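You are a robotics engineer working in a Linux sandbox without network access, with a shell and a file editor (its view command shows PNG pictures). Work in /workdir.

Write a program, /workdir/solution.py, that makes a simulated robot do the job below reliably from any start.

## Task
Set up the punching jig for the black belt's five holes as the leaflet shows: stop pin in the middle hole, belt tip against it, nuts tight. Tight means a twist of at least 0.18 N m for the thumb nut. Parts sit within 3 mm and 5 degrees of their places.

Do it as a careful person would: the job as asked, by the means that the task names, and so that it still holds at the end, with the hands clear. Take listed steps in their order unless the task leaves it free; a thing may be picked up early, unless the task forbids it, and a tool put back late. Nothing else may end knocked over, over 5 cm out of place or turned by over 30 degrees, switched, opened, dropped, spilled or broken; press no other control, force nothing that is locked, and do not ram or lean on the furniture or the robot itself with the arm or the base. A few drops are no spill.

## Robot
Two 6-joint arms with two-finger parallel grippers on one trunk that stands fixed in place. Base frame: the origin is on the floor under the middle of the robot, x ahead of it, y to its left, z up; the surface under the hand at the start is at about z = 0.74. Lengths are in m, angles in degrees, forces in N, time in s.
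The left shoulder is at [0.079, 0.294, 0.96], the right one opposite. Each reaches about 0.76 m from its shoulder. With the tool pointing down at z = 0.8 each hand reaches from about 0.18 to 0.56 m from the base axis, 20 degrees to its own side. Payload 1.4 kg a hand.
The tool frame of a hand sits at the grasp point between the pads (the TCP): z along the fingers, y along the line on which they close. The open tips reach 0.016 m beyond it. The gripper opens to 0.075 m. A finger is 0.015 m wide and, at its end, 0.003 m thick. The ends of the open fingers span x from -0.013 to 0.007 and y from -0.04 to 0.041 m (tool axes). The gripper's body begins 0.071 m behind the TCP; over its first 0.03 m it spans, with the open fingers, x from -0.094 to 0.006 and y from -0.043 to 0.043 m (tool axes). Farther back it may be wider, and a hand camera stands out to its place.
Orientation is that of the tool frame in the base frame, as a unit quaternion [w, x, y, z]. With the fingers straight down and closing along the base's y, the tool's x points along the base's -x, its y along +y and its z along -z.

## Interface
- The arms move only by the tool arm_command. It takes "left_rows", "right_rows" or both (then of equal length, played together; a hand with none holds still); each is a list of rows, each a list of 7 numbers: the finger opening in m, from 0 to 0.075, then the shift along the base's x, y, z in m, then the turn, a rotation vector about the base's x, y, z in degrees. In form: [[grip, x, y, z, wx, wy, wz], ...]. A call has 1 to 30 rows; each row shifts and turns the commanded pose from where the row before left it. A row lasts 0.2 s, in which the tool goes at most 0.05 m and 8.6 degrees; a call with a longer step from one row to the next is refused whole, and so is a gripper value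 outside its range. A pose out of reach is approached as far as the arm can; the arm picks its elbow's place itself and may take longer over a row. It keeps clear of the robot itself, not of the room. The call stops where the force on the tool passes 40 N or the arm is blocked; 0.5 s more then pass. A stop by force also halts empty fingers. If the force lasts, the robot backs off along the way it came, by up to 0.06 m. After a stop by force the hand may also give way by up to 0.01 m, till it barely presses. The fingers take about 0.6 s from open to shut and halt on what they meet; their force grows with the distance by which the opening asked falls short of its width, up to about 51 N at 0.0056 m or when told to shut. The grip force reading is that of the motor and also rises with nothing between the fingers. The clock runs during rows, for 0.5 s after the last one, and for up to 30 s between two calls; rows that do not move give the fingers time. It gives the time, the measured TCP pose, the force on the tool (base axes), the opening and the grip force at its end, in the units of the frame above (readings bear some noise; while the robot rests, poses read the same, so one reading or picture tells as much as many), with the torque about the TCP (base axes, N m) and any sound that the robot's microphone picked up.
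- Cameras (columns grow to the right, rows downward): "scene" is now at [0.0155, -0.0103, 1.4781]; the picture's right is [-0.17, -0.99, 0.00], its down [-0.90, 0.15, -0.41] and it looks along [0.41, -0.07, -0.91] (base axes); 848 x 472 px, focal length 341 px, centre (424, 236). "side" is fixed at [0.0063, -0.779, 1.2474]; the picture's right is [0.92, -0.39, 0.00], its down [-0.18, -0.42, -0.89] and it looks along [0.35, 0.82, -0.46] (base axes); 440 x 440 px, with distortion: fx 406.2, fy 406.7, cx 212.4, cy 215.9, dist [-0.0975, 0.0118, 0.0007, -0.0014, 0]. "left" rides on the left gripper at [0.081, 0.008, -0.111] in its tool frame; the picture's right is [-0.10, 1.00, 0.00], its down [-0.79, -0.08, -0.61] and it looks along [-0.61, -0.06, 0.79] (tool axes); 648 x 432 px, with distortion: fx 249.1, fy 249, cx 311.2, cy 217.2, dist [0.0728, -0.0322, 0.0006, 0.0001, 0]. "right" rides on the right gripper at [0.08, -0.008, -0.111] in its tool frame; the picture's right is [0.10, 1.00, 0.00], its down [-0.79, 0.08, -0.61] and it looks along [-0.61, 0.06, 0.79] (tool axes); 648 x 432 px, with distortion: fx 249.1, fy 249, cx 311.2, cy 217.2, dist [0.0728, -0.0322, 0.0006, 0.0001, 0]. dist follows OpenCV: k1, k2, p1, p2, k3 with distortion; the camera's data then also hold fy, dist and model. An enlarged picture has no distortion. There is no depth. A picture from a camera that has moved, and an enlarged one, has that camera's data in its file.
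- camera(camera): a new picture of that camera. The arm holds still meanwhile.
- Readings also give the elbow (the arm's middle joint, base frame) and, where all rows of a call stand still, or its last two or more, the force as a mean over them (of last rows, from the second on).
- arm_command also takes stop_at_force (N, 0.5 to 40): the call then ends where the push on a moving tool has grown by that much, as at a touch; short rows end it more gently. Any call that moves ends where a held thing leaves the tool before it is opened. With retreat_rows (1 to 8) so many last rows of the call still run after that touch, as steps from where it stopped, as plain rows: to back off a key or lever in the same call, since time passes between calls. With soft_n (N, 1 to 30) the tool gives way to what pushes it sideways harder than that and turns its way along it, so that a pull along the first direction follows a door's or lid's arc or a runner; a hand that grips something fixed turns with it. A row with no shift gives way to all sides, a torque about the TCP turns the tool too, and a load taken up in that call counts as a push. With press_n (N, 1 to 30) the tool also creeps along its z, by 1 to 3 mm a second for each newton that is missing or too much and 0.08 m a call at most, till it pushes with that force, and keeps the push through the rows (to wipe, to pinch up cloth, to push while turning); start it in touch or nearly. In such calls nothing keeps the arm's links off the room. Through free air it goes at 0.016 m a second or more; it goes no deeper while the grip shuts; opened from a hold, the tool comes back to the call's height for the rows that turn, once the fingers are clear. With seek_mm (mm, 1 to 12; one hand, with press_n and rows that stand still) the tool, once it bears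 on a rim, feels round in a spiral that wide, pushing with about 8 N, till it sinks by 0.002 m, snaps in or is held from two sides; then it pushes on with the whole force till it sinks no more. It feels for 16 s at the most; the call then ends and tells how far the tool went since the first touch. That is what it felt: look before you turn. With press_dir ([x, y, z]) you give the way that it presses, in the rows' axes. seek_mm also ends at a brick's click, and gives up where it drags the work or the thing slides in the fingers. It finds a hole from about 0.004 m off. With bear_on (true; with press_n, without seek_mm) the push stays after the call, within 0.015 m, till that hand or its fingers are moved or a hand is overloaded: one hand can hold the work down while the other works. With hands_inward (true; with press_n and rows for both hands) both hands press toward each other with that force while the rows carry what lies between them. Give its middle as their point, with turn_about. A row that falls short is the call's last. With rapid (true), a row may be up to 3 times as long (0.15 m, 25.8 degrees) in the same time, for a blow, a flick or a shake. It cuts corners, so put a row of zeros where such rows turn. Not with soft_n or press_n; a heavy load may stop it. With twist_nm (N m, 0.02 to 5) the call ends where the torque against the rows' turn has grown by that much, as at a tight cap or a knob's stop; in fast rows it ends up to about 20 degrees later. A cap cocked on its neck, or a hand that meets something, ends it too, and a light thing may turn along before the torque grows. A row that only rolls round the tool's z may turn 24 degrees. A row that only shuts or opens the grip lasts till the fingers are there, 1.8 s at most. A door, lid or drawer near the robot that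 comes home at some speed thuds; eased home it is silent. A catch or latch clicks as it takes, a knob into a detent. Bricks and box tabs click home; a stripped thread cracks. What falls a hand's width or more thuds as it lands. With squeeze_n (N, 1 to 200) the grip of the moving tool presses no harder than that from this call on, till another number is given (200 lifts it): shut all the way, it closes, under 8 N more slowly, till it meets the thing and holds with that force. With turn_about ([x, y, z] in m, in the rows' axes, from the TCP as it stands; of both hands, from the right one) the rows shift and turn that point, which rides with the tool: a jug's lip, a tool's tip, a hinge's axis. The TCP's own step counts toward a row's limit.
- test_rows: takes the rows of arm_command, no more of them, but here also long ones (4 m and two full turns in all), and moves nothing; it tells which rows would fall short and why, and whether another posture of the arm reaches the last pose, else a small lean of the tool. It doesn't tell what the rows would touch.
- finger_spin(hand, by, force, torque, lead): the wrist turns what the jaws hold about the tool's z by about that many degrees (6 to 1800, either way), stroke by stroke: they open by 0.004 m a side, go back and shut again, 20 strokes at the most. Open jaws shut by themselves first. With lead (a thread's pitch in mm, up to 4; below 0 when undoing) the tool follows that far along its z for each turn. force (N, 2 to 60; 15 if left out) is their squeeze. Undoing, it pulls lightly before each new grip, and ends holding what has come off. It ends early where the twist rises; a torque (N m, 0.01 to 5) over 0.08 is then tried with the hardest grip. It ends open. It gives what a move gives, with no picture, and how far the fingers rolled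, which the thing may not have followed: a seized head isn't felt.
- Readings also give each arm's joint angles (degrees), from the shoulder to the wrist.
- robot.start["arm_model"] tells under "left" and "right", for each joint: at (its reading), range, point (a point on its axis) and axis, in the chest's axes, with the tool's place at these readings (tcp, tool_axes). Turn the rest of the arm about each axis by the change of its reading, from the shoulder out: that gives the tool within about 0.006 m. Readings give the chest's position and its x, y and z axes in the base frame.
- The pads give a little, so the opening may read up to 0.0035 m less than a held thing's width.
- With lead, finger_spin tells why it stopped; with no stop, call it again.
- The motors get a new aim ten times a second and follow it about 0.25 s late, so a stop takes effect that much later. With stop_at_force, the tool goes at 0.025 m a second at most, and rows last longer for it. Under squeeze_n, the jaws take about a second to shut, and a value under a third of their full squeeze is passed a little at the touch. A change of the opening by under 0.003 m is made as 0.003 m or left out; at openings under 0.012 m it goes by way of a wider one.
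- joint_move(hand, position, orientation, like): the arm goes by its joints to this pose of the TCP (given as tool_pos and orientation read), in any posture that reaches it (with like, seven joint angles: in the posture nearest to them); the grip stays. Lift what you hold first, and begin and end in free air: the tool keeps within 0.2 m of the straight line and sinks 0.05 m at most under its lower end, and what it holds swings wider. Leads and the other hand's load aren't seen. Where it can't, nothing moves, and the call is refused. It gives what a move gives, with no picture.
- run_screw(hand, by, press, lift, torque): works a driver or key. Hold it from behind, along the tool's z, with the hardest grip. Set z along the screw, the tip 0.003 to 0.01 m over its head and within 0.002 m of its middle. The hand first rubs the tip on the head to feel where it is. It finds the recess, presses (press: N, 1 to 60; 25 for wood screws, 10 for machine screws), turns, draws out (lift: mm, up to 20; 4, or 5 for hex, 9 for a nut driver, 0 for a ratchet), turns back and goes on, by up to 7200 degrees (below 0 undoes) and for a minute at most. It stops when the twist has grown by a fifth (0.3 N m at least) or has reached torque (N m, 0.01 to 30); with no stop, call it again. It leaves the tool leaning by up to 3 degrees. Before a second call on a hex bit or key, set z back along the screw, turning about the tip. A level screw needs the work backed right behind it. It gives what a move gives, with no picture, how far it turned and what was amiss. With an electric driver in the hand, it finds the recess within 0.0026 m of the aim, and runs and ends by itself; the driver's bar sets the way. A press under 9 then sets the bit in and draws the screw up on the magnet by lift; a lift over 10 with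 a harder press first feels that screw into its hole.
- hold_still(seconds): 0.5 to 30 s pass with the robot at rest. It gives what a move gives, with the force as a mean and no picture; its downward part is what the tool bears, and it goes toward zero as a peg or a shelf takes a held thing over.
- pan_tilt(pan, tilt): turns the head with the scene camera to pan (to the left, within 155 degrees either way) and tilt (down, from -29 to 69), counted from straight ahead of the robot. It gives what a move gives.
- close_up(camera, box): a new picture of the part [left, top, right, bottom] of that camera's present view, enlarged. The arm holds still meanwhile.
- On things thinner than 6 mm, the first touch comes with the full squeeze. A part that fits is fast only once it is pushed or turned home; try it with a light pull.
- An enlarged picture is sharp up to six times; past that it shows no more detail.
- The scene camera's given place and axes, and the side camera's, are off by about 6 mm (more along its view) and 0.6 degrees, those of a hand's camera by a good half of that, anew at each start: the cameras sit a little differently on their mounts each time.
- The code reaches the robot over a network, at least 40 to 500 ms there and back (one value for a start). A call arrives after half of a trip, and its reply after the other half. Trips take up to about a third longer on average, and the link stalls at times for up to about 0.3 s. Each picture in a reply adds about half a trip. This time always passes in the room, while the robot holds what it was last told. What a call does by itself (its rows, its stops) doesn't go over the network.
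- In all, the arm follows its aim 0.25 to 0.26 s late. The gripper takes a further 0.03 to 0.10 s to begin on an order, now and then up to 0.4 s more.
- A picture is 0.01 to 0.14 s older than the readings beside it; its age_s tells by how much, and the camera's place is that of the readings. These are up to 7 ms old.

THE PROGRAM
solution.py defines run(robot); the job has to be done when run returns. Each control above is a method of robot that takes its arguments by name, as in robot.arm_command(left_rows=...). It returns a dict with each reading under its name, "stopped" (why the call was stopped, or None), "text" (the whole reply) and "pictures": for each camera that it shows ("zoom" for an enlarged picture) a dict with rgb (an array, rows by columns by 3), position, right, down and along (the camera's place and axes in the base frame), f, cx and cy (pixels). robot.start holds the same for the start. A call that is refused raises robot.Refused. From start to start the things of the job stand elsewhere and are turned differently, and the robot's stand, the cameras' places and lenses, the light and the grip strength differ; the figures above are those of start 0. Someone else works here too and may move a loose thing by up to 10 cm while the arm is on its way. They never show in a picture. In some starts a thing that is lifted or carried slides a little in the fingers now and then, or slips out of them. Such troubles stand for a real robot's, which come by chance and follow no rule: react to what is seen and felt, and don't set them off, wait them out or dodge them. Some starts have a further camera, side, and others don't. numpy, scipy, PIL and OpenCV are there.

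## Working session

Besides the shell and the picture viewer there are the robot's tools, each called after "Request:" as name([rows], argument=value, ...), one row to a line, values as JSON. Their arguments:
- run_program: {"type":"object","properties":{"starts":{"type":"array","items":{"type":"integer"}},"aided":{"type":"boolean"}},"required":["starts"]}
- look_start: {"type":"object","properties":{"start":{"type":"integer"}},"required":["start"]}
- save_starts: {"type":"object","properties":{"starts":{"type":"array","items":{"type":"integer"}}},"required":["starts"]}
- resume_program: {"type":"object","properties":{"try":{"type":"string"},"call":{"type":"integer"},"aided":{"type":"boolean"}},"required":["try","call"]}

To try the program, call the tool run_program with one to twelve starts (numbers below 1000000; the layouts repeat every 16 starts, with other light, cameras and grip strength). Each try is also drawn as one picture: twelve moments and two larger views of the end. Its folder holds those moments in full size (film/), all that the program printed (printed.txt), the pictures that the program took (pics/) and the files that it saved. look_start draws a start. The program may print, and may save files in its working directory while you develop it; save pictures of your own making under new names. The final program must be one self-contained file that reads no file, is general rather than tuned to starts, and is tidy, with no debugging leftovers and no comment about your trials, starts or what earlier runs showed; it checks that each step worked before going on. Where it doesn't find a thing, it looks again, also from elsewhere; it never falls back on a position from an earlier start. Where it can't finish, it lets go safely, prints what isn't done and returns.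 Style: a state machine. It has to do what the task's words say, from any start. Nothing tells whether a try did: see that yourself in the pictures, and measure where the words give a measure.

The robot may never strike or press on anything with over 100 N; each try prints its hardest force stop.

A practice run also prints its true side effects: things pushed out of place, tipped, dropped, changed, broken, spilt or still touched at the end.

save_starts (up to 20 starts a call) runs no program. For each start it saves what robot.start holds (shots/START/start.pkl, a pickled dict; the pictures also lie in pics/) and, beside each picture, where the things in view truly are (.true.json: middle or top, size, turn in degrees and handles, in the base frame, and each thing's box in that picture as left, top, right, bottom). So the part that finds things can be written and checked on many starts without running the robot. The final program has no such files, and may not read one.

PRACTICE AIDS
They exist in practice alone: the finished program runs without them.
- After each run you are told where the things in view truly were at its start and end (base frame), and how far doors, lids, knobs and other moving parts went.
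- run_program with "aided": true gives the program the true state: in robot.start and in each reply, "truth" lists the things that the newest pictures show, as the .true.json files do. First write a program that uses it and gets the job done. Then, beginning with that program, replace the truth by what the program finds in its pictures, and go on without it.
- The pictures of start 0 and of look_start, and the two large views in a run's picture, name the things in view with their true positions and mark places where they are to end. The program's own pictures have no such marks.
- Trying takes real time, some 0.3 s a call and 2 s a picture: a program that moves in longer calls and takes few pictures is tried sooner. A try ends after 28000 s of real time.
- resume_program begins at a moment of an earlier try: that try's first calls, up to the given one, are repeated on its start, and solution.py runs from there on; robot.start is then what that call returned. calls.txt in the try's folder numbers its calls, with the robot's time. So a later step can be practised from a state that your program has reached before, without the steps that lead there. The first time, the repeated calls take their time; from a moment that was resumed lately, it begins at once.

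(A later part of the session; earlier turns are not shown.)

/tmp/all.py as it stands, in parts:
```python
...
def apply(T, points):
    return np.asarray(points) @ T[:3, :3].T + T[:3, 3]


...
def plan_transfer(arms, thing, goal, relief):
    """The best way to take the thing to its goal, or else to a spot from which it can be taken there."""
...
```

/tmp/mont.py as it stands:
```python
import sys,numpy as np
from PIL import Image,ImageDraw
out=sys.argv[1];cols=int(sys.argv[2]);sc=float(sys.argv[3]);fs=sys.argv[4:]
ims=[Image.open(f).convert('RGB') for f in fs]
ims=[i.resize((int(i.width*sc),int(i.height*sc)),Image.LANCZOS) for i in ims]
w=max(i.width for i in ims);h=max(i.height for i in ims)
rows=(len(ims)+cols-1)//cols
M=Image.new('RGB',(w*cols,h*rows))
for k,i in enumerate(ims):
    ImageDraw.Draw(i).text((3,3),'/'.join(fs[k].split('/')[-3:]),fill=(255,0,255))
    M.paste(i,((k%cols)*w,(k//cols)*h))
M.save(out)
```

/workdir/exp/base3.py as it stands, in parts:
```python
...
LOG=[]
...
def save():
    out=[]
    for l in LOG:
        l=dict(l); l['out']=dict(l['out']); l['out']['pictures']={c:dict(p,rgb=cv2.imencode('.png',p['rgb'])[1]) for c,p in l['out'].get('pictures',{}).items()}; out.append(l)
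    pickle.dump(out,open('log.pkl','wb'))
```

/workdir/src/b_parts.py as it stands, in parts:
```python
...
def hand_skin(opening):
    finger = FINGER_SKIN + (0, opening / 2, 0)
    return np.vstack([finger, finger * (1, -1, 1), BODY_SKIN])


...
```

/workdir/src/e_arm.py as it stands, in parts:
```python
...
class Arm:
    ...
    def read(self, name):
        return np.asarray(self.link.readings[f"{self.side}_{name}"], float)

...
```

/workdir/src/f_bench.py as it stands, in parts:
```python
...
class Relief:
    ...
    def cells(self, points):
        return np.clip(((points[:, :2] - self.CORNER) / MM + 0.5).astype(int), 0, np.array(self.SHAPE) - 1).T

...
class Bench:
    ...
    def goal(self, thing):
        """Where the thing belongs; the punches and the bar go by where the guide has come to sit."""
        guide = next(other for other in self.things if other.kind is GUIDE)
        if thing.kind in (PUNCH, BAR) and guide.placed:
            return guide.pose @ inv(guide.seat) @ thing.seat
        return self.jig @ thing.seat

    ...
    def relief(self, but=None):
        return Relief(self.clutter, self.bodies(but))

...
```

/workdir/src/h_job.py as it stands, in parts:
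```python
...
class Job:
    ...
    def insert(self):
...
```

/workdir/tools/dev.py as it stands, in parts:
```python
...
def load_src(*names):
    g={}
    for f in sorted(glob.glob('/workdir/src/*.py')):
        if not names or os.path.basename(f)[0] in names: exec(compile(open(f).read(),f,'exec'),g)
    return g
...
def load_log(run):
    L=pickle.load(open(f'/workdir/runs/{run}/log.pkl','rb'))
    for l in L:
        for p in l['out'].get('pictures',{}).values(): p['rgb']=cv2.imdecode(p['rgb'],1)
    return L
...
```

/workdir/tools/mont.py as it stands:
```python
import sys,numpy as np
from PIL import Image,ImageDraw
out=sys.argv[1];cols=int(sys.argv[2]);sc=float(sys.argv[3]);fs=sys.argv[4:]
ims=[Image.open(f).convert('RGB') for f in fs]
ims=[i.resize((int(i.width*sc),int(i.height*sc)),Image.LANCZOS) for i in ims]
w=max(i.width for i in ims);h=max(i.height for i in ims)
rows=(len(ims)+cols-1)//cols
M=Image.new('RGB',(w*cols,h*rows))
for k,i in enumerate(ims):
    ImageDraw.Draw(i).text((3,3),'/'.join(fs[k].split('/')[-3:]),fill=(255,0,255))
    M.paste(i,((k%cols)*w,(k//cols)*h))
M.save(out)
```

```bash
cd /workdir && cat src/g_plan.py; cat exp/debug.py exp/base3.py exp/full.py
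```

```text
# ---------------------------------------------------------------- planning

# grip: the tool's pose in the thing's frame. source, target: the thing's pose, turned to suit that grip.
Transfer = namedtuple("Transfer", "arm grip source opening target final")
Hold = namedtuple("Hold", "arm grip cost")
Option = namedtuple("Option", "worth hold pose opening")
TILTS = (0, -10, 10, -20, 20, -30, 30, 38, 45, -38, -45, -52, 52, 60)
LETTING_GO = 5 * MM
NUT_OPENING = 36 * MM
RING_STEP = 6


def grips_for(kind, rough=False):
    """(cost, grip) of the ways to hold a thing. A tilt below zero lowers the fingers' heels.

    Rough grips only serve to shift a thing on the table: they may lean, or take a round thing end over.
    """
    flips = (0,) if len(kind.turns) > 1 else (0, 180)
    tilts, leans = TILTS, (0,)
    if rough:
        tilts, leans = (TILTS + (90, -90, 135, -135), leans) if kind.round else (tilts, (0, -7, 7, -13, 13))
    grips = []
    for (rank, pinch), flip, tilt, lean in itertools.product(enumerate(kind.pinches), flips, tilts, leans):
        if not lean or pinch[2] + kind.width / 2 * np.tan(abs(lean) * DEG) < kind.skin[:, 2].max() + MM:
            grip = pose(pinch) @ turn("z", flip) @ turn("x", lean) @ DOWN @ turn("y", -tilt) @ pose(-PINCH)
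            grips.append((0.12 * rank + 0.02 * min(abs(tilt), abs(abs(tilt) - 90)) + 0.08 * abs(lean), grip))
    return grips


def from_above(T):
    return T[2, 2] < -0.4 and abs(T[2, 1]) < 0.25


def rate(arm, T, rise, relief, skins):
    """(worth, opening) of working with the tool at T and up to `rise` above it, or None if it can't be."""
    if not from_above(T):
        return None
    margin = arm.margin(T)
    if margin < 3 or (margin := min(margin, arm.margin(raised(T, rise)))) < 3:
        return None
    failures = sum(np.abs((T - other) * (1, 1, 1, 10)).max() < 0.13 for other in arm.failures)
    for rank, (opening, skin) in enumerate(skins if failures < 2 else ()):
        points = apply(T, skin)
        if relief.room(points, Relief.TIGHT) > 1.2 * MM:
            roomy = relief.room(points, Relief.ROOMY) > 1.2 * MM
            return 0.05 * min(margin, 15) + 0.5 * roomy - 0.3 * rank - 1.5 * failures, opening
    return None


def options_at(kind, T, rise, relief, extras, holds):
    """For each hold, the best turn of the thing at T for it, or None."""
    skins = [(kind.width + extra, hand_skin(kind.width + extra)) for extra in extras]
    found = []
    for hold in holds:
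        rated = ((rate(hold.arm, T @ turned @ hold.grip, rise, relief, skins), T @ turned) for turned in kind.turns)
        found.append(max((Option(rating[0], hold, turned, rating[1]) for rating, turned in rated if rating),
                         key=lambda option: option.worth, default=None))
    return found


def best_pair(picks, places, final):
    """(worth, transfer) of the best hold that serves at both ends, or None."""
    pairs = [(a.worth + b.worth - a.hold.cost, Transfer(a.hold.arm, a.hold.grip, a.pose, a.opening, b.pose, final))
             for a, b in zip(picks, places) if a and b]
    return max(pairs, key=lambda pair: pair[0], default=None)


def free_spots(kind, relief):
    """Poses in which the thing can be laid down between the arms."""
    rest = kind.rests[0]
    for x, y, yaw in itertools.product(np.arange(0.26, 0.52, 0.05), np.arange(-0.3, 0.31, 0.05),
                                       range(0, 360 if abs(rest[2, 2]) < 0.5 else 360 // len(kind.turns), 30)):
        T = shift(x, y, TABLE) @ turn("z", yaw) @ rest
        points = apply(T, kind.skin[::3])
        if all(relief.room(points + (a, b, 0), Relief.ROOMY) > -MM for a in (-0.01, 0.01) for b in (-0.01, 0.01)):
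            yield T


def plan_transfer(arms, thing, goal, relief):
    """The best way to take the thing to its goal, or else to a spot from which it can be taken there."""
    kind = thing.kind

    def holds(rough):
        return [Hold(arm, grip, cost) for arm in arms for cost, grip in grips_for(kind, rough)]

    def picks(T, among):
        return options_at(kind, T, 0.04, relief, (14 * MM, 7 * MM), among)

    def places(T, among, entry=0.0):
        return options_at(kind, T, entry + 0.015, relief, (LETTING_GO,), among)

    def works_at_rest(option):
        tools = (kind.rests[0] @ turned @ option.hold.grip for turned in kind.turns)
        return any(from_above(T) and apply(T, hand_skin(kind.width))[:, 2].min() > 1.2 * MM for T in tools)

    def shortlist(options):
        ranked = sorted((option for option in options if option), key=lambda option: option.hold.cost - option.worth)
        kept = list(itertools.islice(filter(works_at_rest, ranked), 6))
        return kept, [option.hold for option in kept]

    ends = places(goal, holds(False), kind.entry)
    direct = best_pair(picks(thing.pose, holds(False)), ends, True)
    if direct:
        return direct[1]

    (starts, first), (ends, second) = shortlist(picks(thing.pose, holds(True))), shortlist(ends)
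    best, best_worth = None, -np.inf
    for spot in free_spots(kind, relief) if starts and ends else ():
        down = best_pair(starts, places(spot, first), False)
        up = down and best_pair(picks(spot, second), ends, True)
        if up and (worth := down[0] + up[0] - gap(spot, thing.pose)[0]) > best_worth:
            best, best_worth = down[1], worth
    if best is None:
        raise Trouble(f"no way was found to take the {kind.name} to its place")
    return best


def plan_strokes(arms, nut, relief):
    """The arm and its tool poses, clockwise round the nut, for the longest stroke that is handy."""
    skins = [(NUT_OPENING, hand_skin(NUT_OPENING))]
    best, best_worth = None, -np.inf
    for arm, (cost, grip) in itertools.product(arms, grips_for(NUT)):
        ring = [pose(nut[:3, 3]) @ turn("z", -yaw) @ grip for yaw in range(0, 360, RING_STEP)]
        ratings = [rate(arm, T, 0.03, relief, skins) for T in ring]
        for usable, run in itertools.groupby(zip(ring * 2, ratings * 2), lambda pair: pair[1] is not None):
            run = list(run)
            for first in range(max(len(run) - 25, 1) if usable and len(run) > 5 else 0):
                poses, rated = zip(*run[first:first + 26])
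                worth = np.mean([rating[0] for rating in rated]) + 0.08 * len(poses) - cost
                if worth > best_worth:
                    best, best_worth = (arm, list(poses)), worth
    if best is None:
        raise Trouble("no hand can turn the nut")
    return best


def route(arm, goal, skin, relief):
    """Legs (up, across, down) from the tool's pose to the goal, on which the skin keeps clear."""
    start = arm.tool

    def above(T, level):
        T = raised(T, max(level - T[2, 3], 0))
        return arm.within_reach(shift(max(0.24 - T[0, 3], 0) * (abs(T[1, 3]) < 0.5)) @ T, 4)

    def drawn_in(T):
        out = T[:3, 3] - arm_base(arm.side)
        return arm.within_reach(shift(*out[:2] * min(0.33 / norm(out[:2]) - 1, 0)) @ T, 4)

    best, best_room = None, -np.inf
    for rise, inward in itertools.product(np.arange(0, 0.14, 0.015), (False, True)):
        level = max(start[2, 3], goal[2, 3]) + rise
        stops = [above(start, level), above(goal, level)]
        stops[1:1] = [drawn_in(T) for T in stops] if inward else []
        across = [arm.within_reach(T) for A, B in zip(stops, stops[1:]) for T in swing(arm.side, A, B)]
        dense = [blend(A, B, share) for A, B in zip([stops[0]] + across, across) for share in (0, 0.33, 0.67, 1)]
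        room = min(relief.room(apply(T, skin), Relief.ROOMY) for T in dense)
        if room > best_room:
            best, best_room = (stops[0], across), room
        if room > 0.014:
            break
    if best_room < 0.002:
        raise Trouble(f"the {arm.side} arm has no clear way")
    return best


def travel(arm, goal, skin, relief):
    top, across = route(arm, goal, skin, relief)
    if gap(arm.tool, top)[0] > 2 * MM:
        arm.glide(top, 0.02)
    arm.move(across)
    arm.settle(arm.within_reach(goal), 2 * MM, 0.02)
DBG=open('debug.txt','w',buffering=1)
def dbg(*a): print(len(LOG)+BASE[0],*a,file=DBG)
U6=np.r_[[MM]*3,[DEG]*3]
_fit=fit; NF=[0]; os.makedirs('fits',exist_ok=True)
def _name(solids):
    for k in (JIG,RACK,HOLDER,PAD,PIN,BELT,GUIDE,NUT,PUNCH,BAR):
        if solids[0] is k.solids[0]: return k.name.split()[-1]
    return solids[0].material
def fit(views,solids,T0,cov,others=()):
    f=_fit(views,solids,T0,cov,others); NF[0]+=1; n=_name(solids)
    d=np.r_[f.pose[:3,3]-T0[:3,3],rotation_vector(f.pose[:3,:3]@T0[:3,:3].T)]/U6
    scene=views[0].size[0]>700
    if not scene or f.quality<0.7 or len(views)>1 or views[0].f[0]>1000: dbg('  fit',NF[0],'S' if scene else 'H',n,'q%.2f'%f.quality,f.count,d)
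    if not scene or views[0].f[0]>1000:
        ims=[]
        for v in views:
            im=v.rgb.copy(); e=visible_edges(v,solids,f.pose,others)
            if len(e.points):
                uv,nn=edge_normals(e,f.pose); off,m=edge_offsets(e,f.pose,3)
                for p,o,k in zip(uv,off,m):
                    q=(p+0.5).astype(int); im[max(q[1]-1,0):q[1]+1,max(q[0]-1,0):q[0]+1]=(0,255,0) if k>0.2 and abs(o)<1.5 else (255,255,0) if k>0.2 else (255,0,0)
            ims.append(im)
        Image.fromarray(np.hstack(ims)).save('fits/%03d_%s.jpg'%(NF[0],n),quality=88)
        FITS.append(dict(n=NF[0],call=len(LOG),name=n,cams=[(v.call,v.camera.copy()) for v in views],T0=T0,cov=cov,fit=tuple(f),others=[(_name(s),len(s),T) for s,T in others]))
    return f
FITS=[]
_vi=View.__init__
def _init(self,*a,**k): _vi(self,*a,**k); self.call=len(LOG)
View.__init__=_init
SNAP=("plan","insert","recover","finish","release","survey")
KINDS={k.name:k for k in (JIG,RACK,HOLDER,PAD,PIN,BELT,GUIDE,NUT,PUNCH,BAR)}
class _P(pickle.Pickler):
    def persistent_id(s,o):
        if isinstance(o,Kind): return ('k',o.name)
        if isinstance(o,Link): return ('link',)
        if isinstance(o,Relief): return ('none',)
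        if isinstance(o,View): return ('v',cv2.imencode('.png',o.rgb)[1].tobytes() if o.size[0]>700 else None,tuple(o.size),tuple(o.f),tuple(o.centre),tuple(o.dist),o.camera.tolist())
        if isinstance(o,Transfer): return ('t',o.arm.side,*[np.asarray(v).tolist() for v in o[1:]])
        if isinstance(o,type) and o.__name__ in ('Job','Arm','Bench','Thing'): return ('c',o.__name__)
BASE=[0]
def snapshot(job,name):
    os.makedirs('snap',exist_ok=True)
    with open('snap/%04d_%s.pkl'%(len(LOG)+BASE[0],name),'wb') as f: _P(f).dump(job.__dict__)
def restore(robot,path):
    link=Link(robot); BASE[0]=int(os.path.basename(path)[:4])
    class U(pickle.Unpickler):
        def persistent_load(s,p):
            if p[0]=='k': return KINDS[p[1]]
            if p[0]=='link': return link
            if p[0]=='c': return globals()[p[1]]
            if p[0]=='t': return p
            if p[0]=='v':
                rgb=cv2.imdecode(np.frombuffer(p[1],np.uint8),1) if p[1] else np.zeros((*p[2][::-1],3),np.uint8)
                return View(dict(rgb=rgb,f=p[3][0],fy=p[3][1],cx=p[4][0]+.5,cy=p[4][1]+.5,dist=p[5]),np.array(p[6]))
    job=Job.__new__(Job); job.__dict__=U(open(path,'rb')).load()
    if job.transfer:
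        t=job.transfer; job.transfer=Transfer(job.arms[t[1]=='right'],*[np.array(v) if isinstance(v,list) else v for v in t[2:]])
        job.relief=job.bench.relief(job.thing)
    if 'left_tool_pos' not in link.readings: link.call('hold_still',seconds=0.5)
    return job
def _wrap(name):
    f=getattr(Job,name)
    def g(self,*a,**k):
        dbg('==',name,self.thing and self.thing.kind.name,'t=%.0f'%self.link.readings['clock'])
        if name in SNAP: snapshot(self,name)
        try: r=f(self,*a,**k)
        except Trouble as e: dbg('   TROUBLE',e); raise
        if name=='plan' and self.transfer and self.thing and not self.thing.placed:
            p=self.transfer; dbg('   plan',p.arm.side,'tilt %.0f'%np.degrees(np.arctan2(-p.grip[2,0],-p.grip[2,2])),'pinch',apply(p.grip,PINCH)*1000,'open',p.opening,'final',p.final,joints_for(p.arm.side,p.source@p.grip).round(),joints_for(p.arm.side,p.target@p.grip).round())
        if name in('stroke','grasp'): dbg('   grip',self.arm.opening,self.arm.read('gripper_force'),self.link.readings['stopped'],'Tz',self.arm.read('torque')[2])
        if name=='reach_nut': dbg('   ring',self.arm.side,len(self.ring),joints_for(self.arm.side,self.ring[0]).round(),joints_for(self.arm.side,self.ring[-1]).round(),'tilt %.0f'%np.degrees(np.arccos(-self.ring[0][2,2])))
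        if name=='tighten': dbg('   twist',self.thing.twist,'height',self.thing.pose[2,3]-self.bench.goal(self.thing)[2,3])
        if name=='check': dbg('   sits',step_of(inv(self.bench.goal(self.thing))@self.thing.pose)/U6)
        if name=='calibrate':
            for a in self.arms: dbg('   cal',a.side,a.error)
        return r
    g.__name__=name; setattr(Job,name,g)
for _n in 'prepare calibrate survey plan approach grasp carry align insert release check screw slide recover finish seek_hidden tighten regrip reach_nut stroke inspect give_up scout set_down wrench'.split():
    if hasattr(Job,_n): _wrap(_n)
_settle=Arm.settle
def settle(self,T,*a,**k):
    n=len(LOG); _settle(self,T,*a,**k); dbg('  settle',len(LOG)-n,'calls, left',np.r_[T[:3,3]-self.tool[:3,3],rotation_vector(T[:3,:3]@self.tool[:3,:3].T)]/U6)
Arm.settle=settle
_step=Arm.step
def step(self,T):
    A=self.tool; r=_step(self,T); dbg('    step',(T-A)[:3,3]*1e3,'short',r*1e3,'F',self.read('ft_force'),'T',self.read('torque')); return r
Arm.step=step
_lower=Arm.lower
def lower(self,T,*a,**k):
    r=_lower(self,T,*a,**k); dbg('  lower -> %.1f'%(r*1e3),'off',(self.tool-T)[:3,3]*1e3); return r
Arm.lower=lower
def finish_debug():
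    save(); pickle.dump(FITS,open('fits.pkl','wb'))
import pickle,time,os
from PIL import Image
np.set_printoptions(precision=2,suppress=True,linewidth=170)
LOG=[]
class L:
    def __init__(s,r): s.r=r; s.start=r.start; s.Refused=r.Refused; s.last=r.start; s.n=0
    def __getattr__(s,n):
        f=getattr(s.r,n)
        def g(**k):
            o=f(**k); s.n+=1
            if 'left_tool_pos' in o: s.last=o
            LOG.append(dict(n=s.n,name=n,args=k,out=o,state={a:b for a,b in s.last.items() if a!='pictures'}))
            return o
        return g
def save():
    out=[]
    for l in LOG:
        l=dict(l); l['out']=dict(l['out']); l['out']['pictures']={c:dict(p,rgb=cv2.imencode('.png',p['rgb'])[1]) for c,p in l['out'].get('pictures',{}).items()}; out.append(l)
    pickle.dump(out,open('log.pkl','wb'))
def run(robot):
    try: Job(L(robot)).run()
    finally: finish_debug()
```

```bash
cd /workdir && cat src/h_job.py
```

```text
# ---------------------------------------------------------------- the job

MOST_TROUBLES, MOST_TRIES = 40, 9
BELT_GAP = 6 * MM
HEAD_POSES = ((0, 57), (-15, 57), (15, 57), (0, 50), (0, 64))


def vantage(arm, point, relief, unlike=(), distance=0.12):
    """A pose from which the hand's camera sees the point, turned away from the poses in `unlike`."""
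    skin, options = hand_skin(FULL_OPENING), []
    for yaw, tilt, lean in itertools.product(range(0, 360, 20), (-30, -15, 0, 15, 30), (-25, 0, 25)):
        T = pose(point) @ turn("z", yaw) @ DOWN @ turn("y", tilt) @ turn("x", lean) @ shift(-0.02, 0, -distance)
        eye = (T @ arm.nominal_seat)[:3, 3]
        if eye[0] > 0.24 and arm.margin(T) > 10 and arm.margin(raised(T, 0.03)) > 3 \
                and relief.room(apply(T, skin), Relief.ROOMY) > 0.03:
            novelty = min([gap(T, other)[1] for other in unlike] + [85])
            effort = np.abs(joints_for(arm.side, T) - joints_for(arm.side, arm.tool)).max()
            options.append((novelty - 0.3 * (abs(tilt) + abs(lean)) - 0.05 * effort, T))
    if not options:
        raise Trouble(f"the {arm.side} arm can't look there")
    return max(options, key=lambda option: option[0])[1]


def level_like(T, like, kind):
    """The seen pose T, but tilted as `like` is and, for a round thing, turned about its axis as that is."""
    if kind.round and abs(like[2, 2]) > 0.9:
        return pose(T[:3, 3], like[:3, :3])
    axis = 2 if kind.round else 0
    yaw = np.arctan2(T[1, axis], T[0, axis]) - np.arctan2(like[1, axis], like[0, axis])
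    return pose(T[:3, 3], rotation(UP * yaw) @ like[:3, :3])


def between_pads(held, grip, pivoted=True):
    """The thing's pose in the tool's frame once the pads have centred and squared it."""
    step = step_of(pose(-PINCH) @ held @ grip @ pose(PINCH)) * (1, 0, 1, 0, pivoted, 0)
    return pose(PINCH) @ nudge(step) @ pose(-PINCH) @ inv(grip)


class Job:
    """The state machine: each state does its step and returns the next state."""

    def __init__(self, robot):
        self.link = Link(robot)
        self.arms = [Arm(self.link, side) for side in ("left", "right")]
        self.bench = Bench(self.link)
        self.arm = self.thing = self.transfer = self.relief = None
        self.held = None  # the carried thing's pose in the tool's frame
        self.ring = None  # the tool's poses in a stroke round a nut
        self.lost_at = None  # where the hand was at the last trouble
        self.strokes = 0
        self.troubles = 0

    def run(self, state=None):
        state = state or self.prepare
        while state:
            try:
                state = state()
            except Trouble as trouble:
                print(f"{state.__name__}: {trouble}")
                self.troubles += 1
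                state = self.recover if self.troubles < MOST_TROUBLES + 4 else self.report

    # -- getting to know the bench and the arms

    def prepare(self):
        for arm in self.arms:
            arm.move(swing(arm.side, arm.tool, arm.parking_pose()))
        pan, tilt = HEAD_POSES[self.troubles]
        self.link.call("pan_tilt", pan=pan, tilt=tilt)
        self.bench.find_jig()
        self.bench.find_furniture()
        self.bench.survey()
        return self.calibrate

    def calibrate(self):
        relief = self.bench.relief()
        for arm in self.arms:
            self.take_arm(arm)
            used, good = [], 0
            while good < 4:
                if len(used) == 8:
                    raise Trouble(f"the {arm.side} hand's camera does not find the jig")
                used.append(vantage(arm, self.bench.jig[:3, 3], relief, used))
                travel(arm, used[-1], hand_skin(FULL_OPENING), relief)
                arm.learn_seat()
                good += self.sight_jig(arm, [arm.look(apply(self.bench.jig, JIG.skin))])
        return self.survey

    def park(self, arm):
        if gap(arm.tool, arm.parking_pose())[0] > 0.03:
            travel(arm, arm.parking_pose(), hand_skin(arm.opening), self.bench.relief())

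    def take_arm(self, arm):
        self.arm = arm
        for other in self.arms:
            if other is not arm:
                self.park(other)

    def sight_jig(self, arm, views):
        others = self.bench.loose_bodies(self.thing) + [(hand_solids(arm.opening), arm.tool)]
        if self.held is not None:
            others.append((self.thing.kind.solids, arm.tool @ self.held))
        return arm.learn_from(views, self.bench.assembly(), self.bench.jig, others)

    def sight_thing(self, T, mm, degrees):
        """Fit the thing, lying near T, in a picture of the hand's camera; None if it isn't there."""
        arm, kind = self.arm, self.thing.kind
        points = apply(T, kind.skin)
        view = arm.look(np.vstack([points + 2.5 * mm[0] * MM, points - 2.5 * mm[0] * MM]))
        others = self.bench.bodies(self.thing) + [(hand_solids(arm.opening), arm.tool)]
        found = fit([view], kind.solids, T, world_spread(T, mm, degrees), others)
        return found.pose if found.quality > SEEN else None

    def sight_held(self, views, mm, degrees):
        arm, kind = self.arm, self.thing.kind
        others = self.bench.bodies(self.thing) + [(hand_solids(arm.opening), arm.tool)]
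        A = carry_step(inv(self.held) @ pose(PINCH))
        doubt = A @ spread(np.array([mm, 0.3, mm]), np.array([0.3, degrees, 0.3])) @ A.T
        found = fit(views, kind.solids, arm.tool @ self.held, doubt, others)
        if found.quality > SEEN:
            self.held = inv(arm.tool) @ found.pose
        return found.quality > SEEN

    def survey(self):
        self.take_arm(None)
        self.bench.survey()
        return self.plan

    def scout(self):
        """Look with the hands' cameras where the thing was lost, along the trunk and round the jig."""
        thing, bench = self.thing, self.bench
        spots = [self.lost_at] if thing.last_pose is not None else []
        spots += [(0.19, y) for y in (-0.22, -0.42, -0.02, 0.2, 0.42)]
        spots += [bench.jig[:2, 3] + (x, y) for x in (0.08, -0.08) for y in (-0.32, -0.1, 0.12, 0.32)]
        for x, y in spots:
            arm = self.arms[int(y < 0)]
            self.take_arm(arm)
            try:
                T = vantage(arm, (x, y, TABLE), self.relief, distance=0.17)
            except Trouble:
                continue
            travel(arm, T, hand_skin(FULL_OPENING), self.relief)
            view = arm.look([(x + a, y + b, TABLE) for a in (-0.12, 0.12) for b in (-0.14, 0.14)])
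            seen = bench.find(thing.kind, [view], arm.look)
            if seen is not None:
                thing.pose = at_rest(thing.kind, seen)
                return self.plan
        raise Trouble(f"the {thing.kind.name} is not to be seen")

    # -- fetching a thing

    def plan(self):
        self.thing = next((thing for thing in self.bench.things if not thing.done), None)
        if self.thing is None or self.given_up():
            return self.finish
        self.relief = self.bench.relief(self.thing)
        if self.thing.pose is None:
            return self.scout
        if self.thing.placed:
            return self.reach_nut
        self.transfer = plan_transfer(self.arms, self.thing, self.bench.goal(self.thing), self.relief)
        arm = self.transfer.arm
        for T in (self.transfer.source, self.transfer.target):
            if not arm.allows(T @ self.transfer.grip):
                arm.failures += [T @ self.transfer.grip] * 2
                return self.plan
        self.take_arm(arm)
        return self.approach

    def approach(self):
        arm, thing, transfer = self.arm, self.thing, self.transfer
        source = transfer.source
        top = apply(source, thing.kind.skin)[:, 2].max()
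        low = top + 6 * MM - apply(source @ transfer.grip, hand_skin(FULL_OPENING)[:len(FINGER_SKIN)])[:, 2].min()
        arm.grip = FULL_OPENING
        travel(arm, raised(source @ transfer.grip, low + 0.035), hand_skin(FULL_OPENING), self.bench.relief())
        for mm, degrees in (((6, 6, 1.5), (0.6, 0.6, 5)), ((1.5, 1.5, 1), (0.5, 0.5, 1.5))):
            seen = self.sight_thing(source, mm, degrees)
            if seen is None:
                self.bench.mistakes.append((thing.kind, source))
                raise Trouble(f"the {thing.kind.name} is not where it was")
            source = level_like(seen, transfer.source, thing.kind)
            arm.grip = transfer.opening
            arm.settle(raised(source @ transfer.grip, low))
        thing.pose = source
        return self.grasp

    def gripping(self):
        return self.arm.grip == 0 and -4.5 * MM < self.arm.opening - self.thing.kind.width < 2.5 * MM

    def shut(self):
        self.arm.set_grip(0, squeeze_n=self.thing.kind.squeeze)
        if not self.gripping():
            raise Trouble(f"the {self.thing.kind.name} is not between the fingers")

    def grasp(self):
        arm, thing, kind = self.arm, self.thing, self.thing.kind
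        if arm.lower(thing.pose @ self.transfer.grip) > 3 * MM:
            arm.failures.append(thing.pose @ self.transfer.grip)
            raise Trouble(f"the fingers can't get down to the {kind.name}")
        self.shut()
        self.held = between_pads(inv(arm.tool) @ thing.pose, self.transfer.grip)
        arm.glide(raised(arm.tool, 0.04), 0.012)
        self.sight_held([arm.look(apply(arm.tool @ self.held, kind.skin))], 1.5, 1.5)
        return self.carry

    # -- putting it in place

    def tool_for(self, height):
        """The tool's pose that holds the thing that high over its target."""
        target, held = raised(self.transfer.target, height), self.held
        if self.thing.kind is BELT and self.transfer.final:  # it goes down short of the pin, and the bed levels it
            target, held = target @ shift(BELT_GAP), between_pads(held, self.transfer.grip, pivoted=False)
        return target @ inv(held)

    def carry(self):
        arm, kind = self.arm, self.thing.kind
        skin = np.vstack([hand_skin(kind.width), apply(self.held, kind.skin)])
        travel(arm, self.tool_for(kind.entry + 0.015), skin, self.relief)
        return self.align if self.transfer.final else self.insert

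    def align(self):
        arm, kind = self.arm, self.thing.kind
        for k in range(4):
            near = apply(self.transfer.target, [(a * 0.07, b * 0.05, 0) for a in SIGNS for b in SIGNS])
            views = [arm.look(near), arm.look(apply(arm.tool @ self.held, kind.skin) - (0, 0, 0.004), 4)]
            self.sight_jig(arm, views)
            self.sight_held(views, *((0.7, 0.7) if k else (3, 4)))
            hover = self.tool_for(kind.entry + 4 * MM)
            if norm((hover - arm.tool)[:3, 3] * (1, 1, 0.3)) < MM and gap(hover, arm.tool)[1] < 0.8:
                break
            arm.settle(hover, length=0.008)
        return self.insert

    def insert(self):
        arm, kind, final = self.arm, self.thing.kind, self.transfer.final
        rest = THREAD_LENGTH * MM if kind is NUT and final else 0
        seat = self.tool_for(rest)
        height = arm.lower(seat, (kind.entry - rest) * (final or kind.round), -4 * MM)
        if height > 2.5 * MM and kind is not BELT:
            arm.seek()
            height = arm.lower(seat, np.inf, -4 * MM)
        if height > 2.5 * MM and not self.given_up():
            raise Trouble(f"the {kind.name} does not go down into its place")
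        return self.slide if kind is BELT and final else self.release

    def slide(self):
        """Let the belt come to lie flat, take it again and push its tip up to the stop pin."""
        arm, way = self.arm, -self.bench.jig[:3, 0]
        arm.set_grip(BELT.width + LETTING_GO)
        self.shut()
        start, lag = arm.tool, 0.0
        while lag < 4 * MM:
            if (arm.tool - start)[:3, 3] @ way > BELT_GAP + 5 * MM:
                raise Trouble("the belt's tip does not meet the stop pin")
            lag += arm.step(pose(1.5 * MM * way) @ arm.tool) @ way
        arm.step(pose((1.5 * MM - lag) * way) @ arm.tool)
        return self.release

    def withdraw(self):
        self.arm.set_grip(self.thing.kind.width + LETTING_GO)
        self.held = None
        self.arm.glide(self.arm.within_reach(raised(self.arm.tool, 0.04)), 0.012)
        self.arm.set_grip(FULL_OPENING)

    def release(self):
        self.thing.pose = self.arm.tool @ self.held
        self.withdraw()
        return self.check if self.transfer.final else self.survey

    def check(self):
        arm, thing, kind = self.arm, self.thing, self.thing.kind
        goal = raised(self.bench.goal(thing), THREAD_LENGTH * MM * (kind is NUT))
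        self.sight_jig(arm, [arm.look(apply(self.bench.jig, JIG.skin))])
        seen = self.sight_thing(goal, (1.5, 1.5, 1.5), (1, 1, 1))
        if seen is not None:
            ray = unit(apply(seen, kind.pinches[0]) - arm.camera[:3, 3])  # the camera is least sure of the distance
            seen = pose(ray * np.clip((goal - seen)[2, 3] / ray[2], -3 * MM, 3 * MM)) @ seen
            thing.pose = level_like(seen, goal, kind)
            thing.placed = gap(thing.pose, goal)[0] < 2.5 * MM and gap(thing.pose, goal)[1] < 3
        if not thing.placed:
            raise Trouble(f"the {kind.name} does not sit right")
        return self.plan if kind is NUT else self.survey

    # -- screwing a nut down

    def nut_height(self):
        return max(self.thing.pose[2, 3] - self.bench.goal(self.thing)[2, 3], 0)

    def sight_nut(self):
        goal = self.bench.goal(self.thing)
        seen = self.sight_thing(self.thing.pose, (1, 1, 1.5), (1, 1, 1))
        if seen is not None:
            self.thing.pose = raised(goal, seen[2, 3] - goal[2, 3])

    def reach_nut(self):
        arm, self.ring = plan_strokes(self.arms, self.bench.goal(self.thing), self.relief)
        self.take_arm(arm)
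        self.strokes = 0
        arm.grip = NUT_OPENING
        travel(arm, raised(self.ring[0], 0.04), hand_skin(NUT_OPENING), self.bench.relief())
        self.sight_jig(arm, [arm.look(apply(self.bench.jig, JIG.skin))])
        arm.settle(raised(self.ring[0], 0.028))
        if arm.lower(raised(self.ring[0], self.nut_height())) > 3 * MM:
            raise Trouble("the fingers can't get down to the thumb nut")
        return self.stroke

    def ring_place(self):
        return int(np.argmin([gap(T, self.arm.tool)[1] for T in self.ring]))

    def stroke(self):
        """One clockwise stroke; it ends early where the nut comes to bear."""
        arm, nut = self.arm, self.thing
        self.strokes += 1
        self.shut()
        height, lead = self.nut_height(), THREAD_PITCH * MM * RING_STEP / 360
        path = [raised(T, max(height - k * lead, 0)) for k, T in enumerate(self.ring)]
        stopped = arm.drive(path, twist_nm=0.2)
        nut.pose = raised(nut.pose, path[self.ring_place()][2, 3] - path[0][2, 3])
        return self.tighten if stopped else self.regrip

    def regrip(self):
        arm = self.arm
        if self.strokes * len(self.ring) * RING_STEP > 360 * 2 * THREAD_LENGTH / THREAD_PITCH:
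            raise Trouble("the thumb nut does not come tight")
        arm.set_grip(NUT_OPENING)
        arm.move([raised(T, self.nut_height()) for T in self.ring[self.ring_place()::-1]])
        if self.strokes % 4 == 0:
            self.sight_nut()
        arm.settle(raised(self.ring[0], self.nut_height()), MM)
        return self.stroke

    def tighten(self):
        """Turn on by small steps, reading the twist."""
        arm, nut = self.arm, self.thing
        axis = pose(self.bench.goal(nut)[:3, 3])
        twists = [0.0]
        while len(twists) < 20 and self.ring_place() < len(self.ring) - 1 and min(twists[-2:]) < TIGHT:
            arm.step(axis @ turn("z", -2) @ inv(axis) @ arm.tool)
            lever = (arm.tool - axis)[:3, 3]
            twists.append((arm.read("torque") + np.cross(lever, arm.read("ft_force")))[2] - IDLE_TWIST)
        nut.twist = max(map(min, twists, twists[1:]), default=0.0)
        if not nut.done or (nut.twist < TIGHT and len(twists) < 20):
            return self.regrip
        arm.step(axis @ turn("z", 2) @ inv(axis) @ arm.tool)
        self.withdraw()
        self.sight_jig(arm, [arm.look(apply(self.bench.jig, JIG.skin))])
        self.sight_nut()
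        if self.nut_height() > 2.5 * MM:
            nut.twist = 0.0
            raise Trouble("the thumb nut binds before it is down")
        return self.survey

    # -- troubles and the end

    def given_up(self):
        return self.troubles >= MOST_TROUBLES or (self.thing is not None and self.thing.tries >= MOST_TRIES)

    def recover(self):
        """Try again with the thing in the hand, put it back, or let go and look anew."""
        arm, thing = self.arm, self.thing
        if thing is None:
            return self.prepare if self.troubles < len(HEAD_POSES) else self.report
        thing.tries += 1
        if self.held is not None and self.gripping():
            if self.transfer.final and (thing.tries % 3 == 0 or self.given_up()):
                arm.failures.append(self.transfer.target @ self.transfer.grip)
                self.transfer = self.transfer._replace(target=thing.pose, final=False)
            return self.carry
        if arm is not None:
            self.lost_at = arm.tool[:2, 3]
            self.withdraw()
        if not thing.placed and thing.pose is not None:
            thing.pose, thing.last_pose = None, thing.pose
        return self.survey

    def finish(self):
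        self.take_arm(None)
        view = self.bench.look(apply(self.bench.jig, JIG.skin))
        for thing in self.bench.things:
            if thing.placed:
                fit([view], thing.kind.solids, thing.pose, world_spread(thing.pose, (1.5, 1.5, 1), (1, 1, 1)), self.bench.bodies(thing))
        return self.report

    def report(self):
        for thing in self.bench.things:
            if not thing.done:
                print(f"not done: {'tightening' if thing.placed else 'placing'} the {thing.kind.name}")
```

```bash
cd /workdir && cat tools/dev.py tools/ed.py; cat /tmp/plan.py; ls runs/017_start3 runs/017_start3/snap; grep -n -E "==|TROUBLE|plan " runs/017_start3/debug.txt | head -60
```

```text
import sys,json,glob,pickle,os
from PIL import Image
def load_src(*names):
    g={}
    for f in sorted(glob.glob('/workdir/src/*.py')):
        if not names or os.path.basename(f)[0] in names: exec(compile(open(f).read(),f,'exec'),g)
    return g
import numpy as np, cv2
def pic(f):
    f=f if f.endswith('.png') else glob.glob(f+'*.png')[0]
    p=json.load(open(f[:-4]+'.json')); p['rgb']=np.array(Image.open(f).convert('RGB')); return p
def overlay(g,view,items,others=(),sc=1,text=''):
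    im=cv2.resize(view.rgb,None,fx=sc,fy=sc,interpolation=cv2.INTER_CUBIC)
    for solids,T in items:
        e=g['visible_edges'](view,solids,T,others)
        if len(e.points)==0: continue
        uv,n=g['edge_normals'](e,T); off,m=g['edge_offsets'](e,T,3)
        for p,o,k in zip(uv,off,m):
            c=(0,255,0) if k>0.2 and abs(o)<1.5 else (255,255,0) if k>0.2 else (255,0,0)
            q=((p+0.5)*sc).astype(int); im[max(q[1]-1,0):q[1]+1,max(q[0]-1,0):q[0]+1]=c
    cv2.putText(im,text,(4,14),0,0.45,(255,0,255),1)
    return im
def sheet(ims,out,cols=3,sc=1):
    ims=[cv2.resize(i,None,fx=sc,fy=sc,interpolation=cv2.INTER_AREA) for i in ims]
    w=max(i.shape[1] for i in ims);h=max(i.shape[0] for i in ims);rows=(len(ims)+cols-1)//cols
    M=np.zeros((rows*h,cols*w,3),np.uint8)
    for k,i in enumerate(ims): M[k//cols*h:k//cols*h+i.shape[0],k%cols*w:k%cols*w+i.shape[1]]=i
    Image.fromarray(M).save(out)
def load_log(run):
    L=pickle.load(open(f'/workdir/runs/{run}/log.pkl','rb'))
    for l in L:
        for p in l['out'].get('pictures',{}).values(): p['rgb']=cv2.imdecode(p['rgb'],1)
    return L
def bundle(g,make,D,items,free,iters=4):
    """items: list of [views,T,cov,others]; refines dims D (mm) jointly with the poses."""
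    G=type('G',(),g)
    for it in range(iters):
        S=make(D); Sk=[make({**D,k:D[k]+0.05}) for k in free]
        H=np.eye(len(free))*0.3; b=np.zeros(len(free)); rr=[]
        for item in items:
            views,T,cov,others=item[:4]
            r=g['fit'](views,S,T,cov,others); item[1]=T=r.pose
            A=[];B=[];O=[];W=[]
            for v in views:
                eye=g['apply'](np.linalg.inv(T),v.eye)
                e=g['visible_edges'](v,S,T,others)
                if len(e.points)<8: continue
                off,m=g['edge_offsets'](e,T,4 if it<2 else 3); Jp=g['edge_jacobian'](e,T); uv,n=g['edge_normals'](e,T)
                # which solid/edge does each point belong to: nearest dense sample
                from scipy.spatial import cKDTree
                def dense(SS,ref):
                    out=[]
                    for s,s0 in zip(SS,ref):
                        if hasattr(s,'rims'):
                            rims=s.rims[1:] if s.flat else s.rims
                            P=[s.rim(z,rad,90)[0] for z,rad in rims]
                            if not s.flat: P+=[P[0]+(P[1]-P[0])*t for t in np.linspace(0.03,0.97,16)]
                            out+=P
                        else:
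                            out+=[a+(c-a)*np.linspace(0.002,0.998,120)[:,None] for a,c in s.lines]
                    return np.vstack(out)
                P0=dense(S,S); idx=cKDTree(P0).query(e.points)[1]
                Jd=np.stack([((v.project(g['apply'](T,e.points+(dense(s,S)[idx]-P0[idx])))-uv)*n).sum(1)/0.05 for s in Sk],1)
                A.append(Jp);B.append(Jd);O.append(off);W.append(m/(1+(off/2)**2)**2)
            if not A: continue
            A,B,O,W=np.vstack(A),np.vstack(B),np.hstack(O),np.hstack(W)
            Hp=A.T@(A*W[:,None])+np.linalg.inv(cov+1e-12*np.eye(6))*(item[4] if len(item)>4 else 1); C=B.T@(A*W[:,None])
            H+=B.T@(B*W[:,None])-C@np.linalg.solve(Hp,C.T); b+=B.T@(W*O)-C@np.linalg.solve(Hp,A.T@(W*O))
            rr.append((r.quality,np.sqrt(np.average(O**2,weights=W))))
        d=np.linalg.solve(H,b)
        for k,x in zip(free,d): D[k]+=x
        print(it,np.mean(rr,0).round(3),np.min(rr,0).round(2),{k:round(float(D[k]),2) for k in free})
    return D
def fit_items(g,run,name,pick=None):
    L=load_log(run); F=pickle.load(open(f'/workdir/runs/{run}/fits.pkl','rb')); out=[]
    for f in F:
        if f['name']!=name or (pick and not pick(f)): continue
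        views=[g['View'](list(L[c-1]['out']['pictures'].values())[0],cam) for c,cam in f['cams']]
        st=L[f['call']-1]['state']; others=[]
        for n,k,T in f['others']:
            if n=='hand' and k>2:
                side=min(('left','right'),key=lambda s:np.linalg.norm(np.array(st[s+'_tool_pos'])-T[:3,3])); others.append((g['hand_solids'](st[side+'_grip_width']),T))
            elif n=='jig' and name!='jig': others.append((g['JIG'].solids,T))
        out.append([views,f['fit'][0],f['cov'],others,1,f['n']])
    return out
def sub(f,a,b,n=1):
    f='/workdir/'+f; s=open(f).read(); assert s.count(a)>=1,(f,a); assert n==0 or s.count(a)==1,('ambiguous',f,a); open(f,'w').write(s.replace(a,b))
def cut(f,a,b,new=''):
    f='/workdir/'+f; s=open(f).read(); i=s.index(a); j=s.index(b,i) if b else len(s); open(f,'w').write(s[:i]+new+s[j:])
import sys,time; sys.path.insert(0,'/workdir/tools')
from dev import *
g=load_src(); globals().update(g)
np.set_printoptions(precision=3,suppress=True,linewidth=170)
NAMES={'punching pad':PAD,'stop pin':PIN,'pointed belt blank':BELT,'punch guide':GUIDE,'striking bar':BAR,'thumb nut':NUT,'drive punch':PUNCH}
def truth(s):
    seen={}
    for f in glob.glob(f'/workdir/shots/{s%16}/pics/*.true.json'):
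        for x in json.load(open(f))['things']: seen[(x['name'],tuple(x['centre']))]=x
    return list(seen.values())
def setup(s):
    class R: start=pickle.load(open(f'/workdir/shots/{s}/start.pkl','rb'))
    link=Link(R); arms=[Arm(link,h) for h in('left','right')]; b=Bench(link); tr=truth(s)
    pu=sorted([x['centre'] for x in tr if x['name']=='drive punch'],key=lambda c:-c[1]); c=pu[2]
    b.jig=shift(c[0]-0.075,c[1]+0.284,TABLE)@turn('z',-90); b.furniture={RACK:shift(c[0],c[1],TABLE)@turn('z',-90),HOLDER:shift(c[0]-0.09,c[1]+0.049,TABLE)@turn('z',-90)}
    tr.sort(key=lambda x:-x['centre'][1])
    for t in b.things:
        x=next((x for x in tr if NAMES.get(x['name']) is t.kind),None)
        if x is None: print('missing',t.kind.name); continue
        tr.remove(x); t.pose=pose(x['centre'])@turn('z',x['yaw'])
        if x['tilt']: t.pose=t.pose@turn('z',90)@turn('y',90)
    b.clutter=np.full((250,450),TABLE,np.float32); i=int((b.jig[0,3]+0.175+0.1)/0.004); j=int((b.jig[1,3]+0.9)/0.004); b.clutter[i:,j-48:j+48]=1.04
    return arms,b
if __name__=='__main__':
  for s in map(int,sys.argv[1:]):
    arms,b=setup(s); out=[]; t0=time.time()
    for t in b.things:
        try:
          for k in range(3):
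            if t.pose is None: break
            p=plan_transfer(arms,t,b.goal(t),b.relief(t)); tilt=np.degrees(np.arctan2(-p.grip[2,0],-p.grip[2,2]))
            out.append('%s:%s%+.0f/m%.0f,%.0f%s'%(t.kind.name[-5:],p.arm.side[0],tilt,p.arm.margin(p.source@p.grip),p.arm.margin(p.target@p.grip),'' if p.final else '*RELAY'))
            t.pose=p.target
            if p.final: break
        except Trouble as e: out.append('FAIL '+t.kind.name)
        t.pose=b.goal(t); t.placed=True
    print(s,'%.0fs'%(time.time()-t0),*out,flush=True)
runs/017_start3:
calls.txt
debug.txt
film
film.png
fits
fits.pkl
log.pkl
pics
printed.txt
snap
solution.py

runs/017_start3/snap:
0060_survey.pkl
0065_plan.pkl
0070_recover.pkl
0073_survey.pkl
0081_plan.pkl
0102_insert.pkl
0113_release.pkl
0116_survey.pkl
0121_plan.pkl
0152_insert.pkl
0163_release.pkl
0168_survey.pkl
0173_plan.pkl
0175_recover.pkl
0178_survey.pkl
0186_plan.pkl
0188_recover.pkl
0191_survey.pkl
0199_plan.pkl
0201_recover.pkl
0204_survey.pkl
0212_plan.pkl
0214_recover.pkl
0217_survey.pkl
0225_plan.pkl
0227_recover.pkl
0230_survey.pkl
0238_plan.pkl
0240_recover.pkl
0243_survey.pkl
0251_plan.pkl
0253_recover.pkl
0256_survey.pkl
0264_plan.pkl
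0266_recover.pkl
0269_survey.pkl
0277_plan.pkl
0279_recover.pkl
0282_survey.pkl
0290_finish.pkl
0290_plan.pkl
1:0 == prepare None t=0
30:24 == calibrate None t=9
60:60 == survey None t=101
62:65 == plan None t=110
63:67    plan left tilt 30 pinch [0.  0.  5.5] open 0.039 final True [-14.  44.  96.  30. -29. -71.] [-44.  66.  53.  39. -21. -42.]
64:67 == approach pad t=110
67:70    TROUBLE the pad is not where it was
68:70 == recover pad t=122
69:73 == survey pad t=127
74:81 == plan pad t=136
75:83    plan left tilt -0 pinch [0. 0. 4.] open 0.039 final False [-3. 48. 88. 43. -0. 96.] [-34.  44.  96.  40.  -0.  64.]
76:83 == approach pad t=136
82:93 == grasp pad t=157
90:100 == carry pad t=164
92:102 == insert pad t=169
105:113 == release pad t=181
106:116 == survey pad t=185
108:121 == plan pad t=195
109:123    plan right tilt -0 pinch [0. 0. 4.] open 0.039 final True [ 48.  65.  56.  59.   0. -18.] [30. 49. 83. 47. -0. 60.]
110:123 == approach pad t=195
116:135 == grasp pad t=217
124:142 == carry pad t=224
126:144 == align pad t=229
132:152 == insert pad t=235
145:163 == release pad t=248
146:166 == check pad t=252
150:168 == survey pad t=252
152:173 == plan pad t=263
153:175    plan right tilt -0 pinch [0. 0. 3.] open 0.03 final True [10. 63. 57. 60. -0. 65.] [ 32.  56.  67.  56.  -0. -92.]
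154:175 == approach stop pin t=263
155:175    TROUBLE the right arm has no clear way
156:175 == recover stop pin t=263
157:178 == survey stop pin t=276
161:186 == plan stop pin t=279
162:188    plan right tilt -0 pinch [0. 0. 3.] open 0.03 final True [10. 63. 57. 60. -0. 65.] [ 32.  56.  67.  56.  -0. -92.]
163:188 == approach stop pin t=279
164:188    TROUBLE the right arm has no clear way
165:188 == recover stop pin t=279
166:191 == survey stop pin t=294
170:199 == plan stop pin t=297
171:201    plan right tilt -0 pinch [0. 0. 3.] open 0.03 final True [10. 63. 57. 60. -0. 65.] [ 32.  56.  67.  56.  -0. -92.]
172:201 == approach stop pin t=297
173:201    TROUBLE the right arm has no clear way
174:201 == recover stop pin t=297
175:204 == survey stop pin t=312
179:212 == plan stop pin t=315
180:214    plan right tilt -0 pinch [0. 0. 3.] open 0.03 final True [10. 63. 57. 60. -0. 65.] [ 32.  56.  67.  56.  -0. -92.]
181:214 == approach stop pin t=315
182:214    TROUBLE the right arm has no clear way
183:214 == recover stop pin t=315
184:217 == survey stop pin t=329
188:225 == plan stop pin t=333
189:227    plan right tilt -0 pinch [0. 0. 3.] open 0.03 final True [10. 63. 57. 60. -0. 65.] [ 32.  56.  67.  56.  -0. -92.]
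190:227 == approach stop pin t=333
191:227    TROUBLE the right arm has no clear way
192:227 == recover stop pin t=333
193:230 == survey stop pin t=346
197:238 == plan stop pin t=350
198:240    plan right tilt -0 pinch [0. 0. 3.] open 0.03 final True [10. 63. 57. 60. -0. 65.] [ 32.  56.  67.  56.  -0. -92.]
199:240 == approach stop pin t=350
```

```bash
cd /workdir && cat > tools/snap.py <<'EOF'
import sys; sys.path.insert(0,'/workdir/tools')
from dev import *
g=load_src()
np.set_printoptions(precision=3,suppress=True,linewidth=170)
def offline(run,snap):
    """Job restored from a snapshot, with the readings of that moment."""
    import os
    L=load_log(run); f=glob.glob(f'/workdir/runs/{run}/snap/{snap}*')[0]; n=int(os.path.basename(f)[:4])
    src=open('/workdir/exp/debug.py').read(); src=src[src.index('KINDS='):src.index('def _wrap')]
    g.update(pickle=pickle,os=os,LOG=[]); exec(src,g)
    class R:
        start=L[n-1]['state']
        class Refused(Exception): pass
    return g['restore'](R,f),L
def relief_pic(relief,out,x=(0.1,0.8),y=(-0.6,0.6),top=0.3,pts=()):
    i0,i1=[int((v+0.1)*1000) for v in x]; j0,j1=[int((v+0.9)*1000) for v in y]
    h=np.clip((relief.height-0.74)/top,0,1)**0.5; im=cv2.applyColorMap((h*255).astype(np.uint8),cv2.COLORMAP_JET)[...,::-1].copy()
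    for p in pts:
        i,j=relief.cells(p); im[i,j]=255
    Image.fromarray(im[i0:i1,j0:j1][::-1,::-1]).save(out)
EOF
cat > /tmp/b.py <<'EOF'
import sys; sys.path.insert(0,'/workdir/tools')
from snap import *
j,L=offline('017_start3','0173'); globals().update(g)
t=j.bench.things[1]; rel=j.bench.relief(); p=plan_transfer(j.arms,t,j.bench.goal(t),j.bench.relief(t))
print(t.pose, p.source@p.grip)
relief_pic(rel,'/tmp/r.png',pts=[apply(p.source@p.grip,hand_skin(0.075))])
Image.fromarray(j.bench.whole.rgb).save('/tmp/w.png')
EOF
python /tmp/b.py && python tools/mont.py /tmp/m.png 1 1 /tmp/w.png /tmp/r.png; cat runs/017_start3/debug.txt | sed -n 64,76p
```

```text
[[ 1.    -0.     0.     0.539]
 [ 0.     1.     0.    -0.259]
 [ 0.     0.     1.     0.754]
 [ 0.     0.     0.     1.   ]] [[-0.259 -0.966  0.     0.538]
 [-0.966  0.259  0.    -0.26 ]
 [ 0.     0.    -1.     0.768]
 [ 0.     0.     0.     1.   ]]
67 == approach pad t=110
69   settle 1 calls, left [-1.23  0.75 -0.16 -0.05  0.35 -0.13]
70   fit 52 H pad q0.04 142 [ 2.4  -2.74  0.08  0.02  0.    1.23]
70    TROUBLE the pad is not where it was
70 == recover pad t=122
73 == survey pad t=127
75   settle 0 calls, left [ 0.23  0.13  1.55 -0.01  0.34  0.17]
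79   fit 59 S pad q0.06 104 [-1.11  0.16 -0.15  0.02 -0.   -2.17]
80   fit 60 S pad q0.32 62 [-4.18 -2.3  -0.57  0.01  0.01  0.04]
81   fit 61 S pad q0.92 105 [ 0.7  -0.24 -1.7  -0.61  1.52 -1.98]
81 == plan pad t=136
83    plan left tilt -0 pinch [0. 0. 4.] open 0.039 final False [-3. 48. 88. 43. -0. 96.] [-34.  44.  96.  40.  -0.  64.]
83 == approach pad t=136
```

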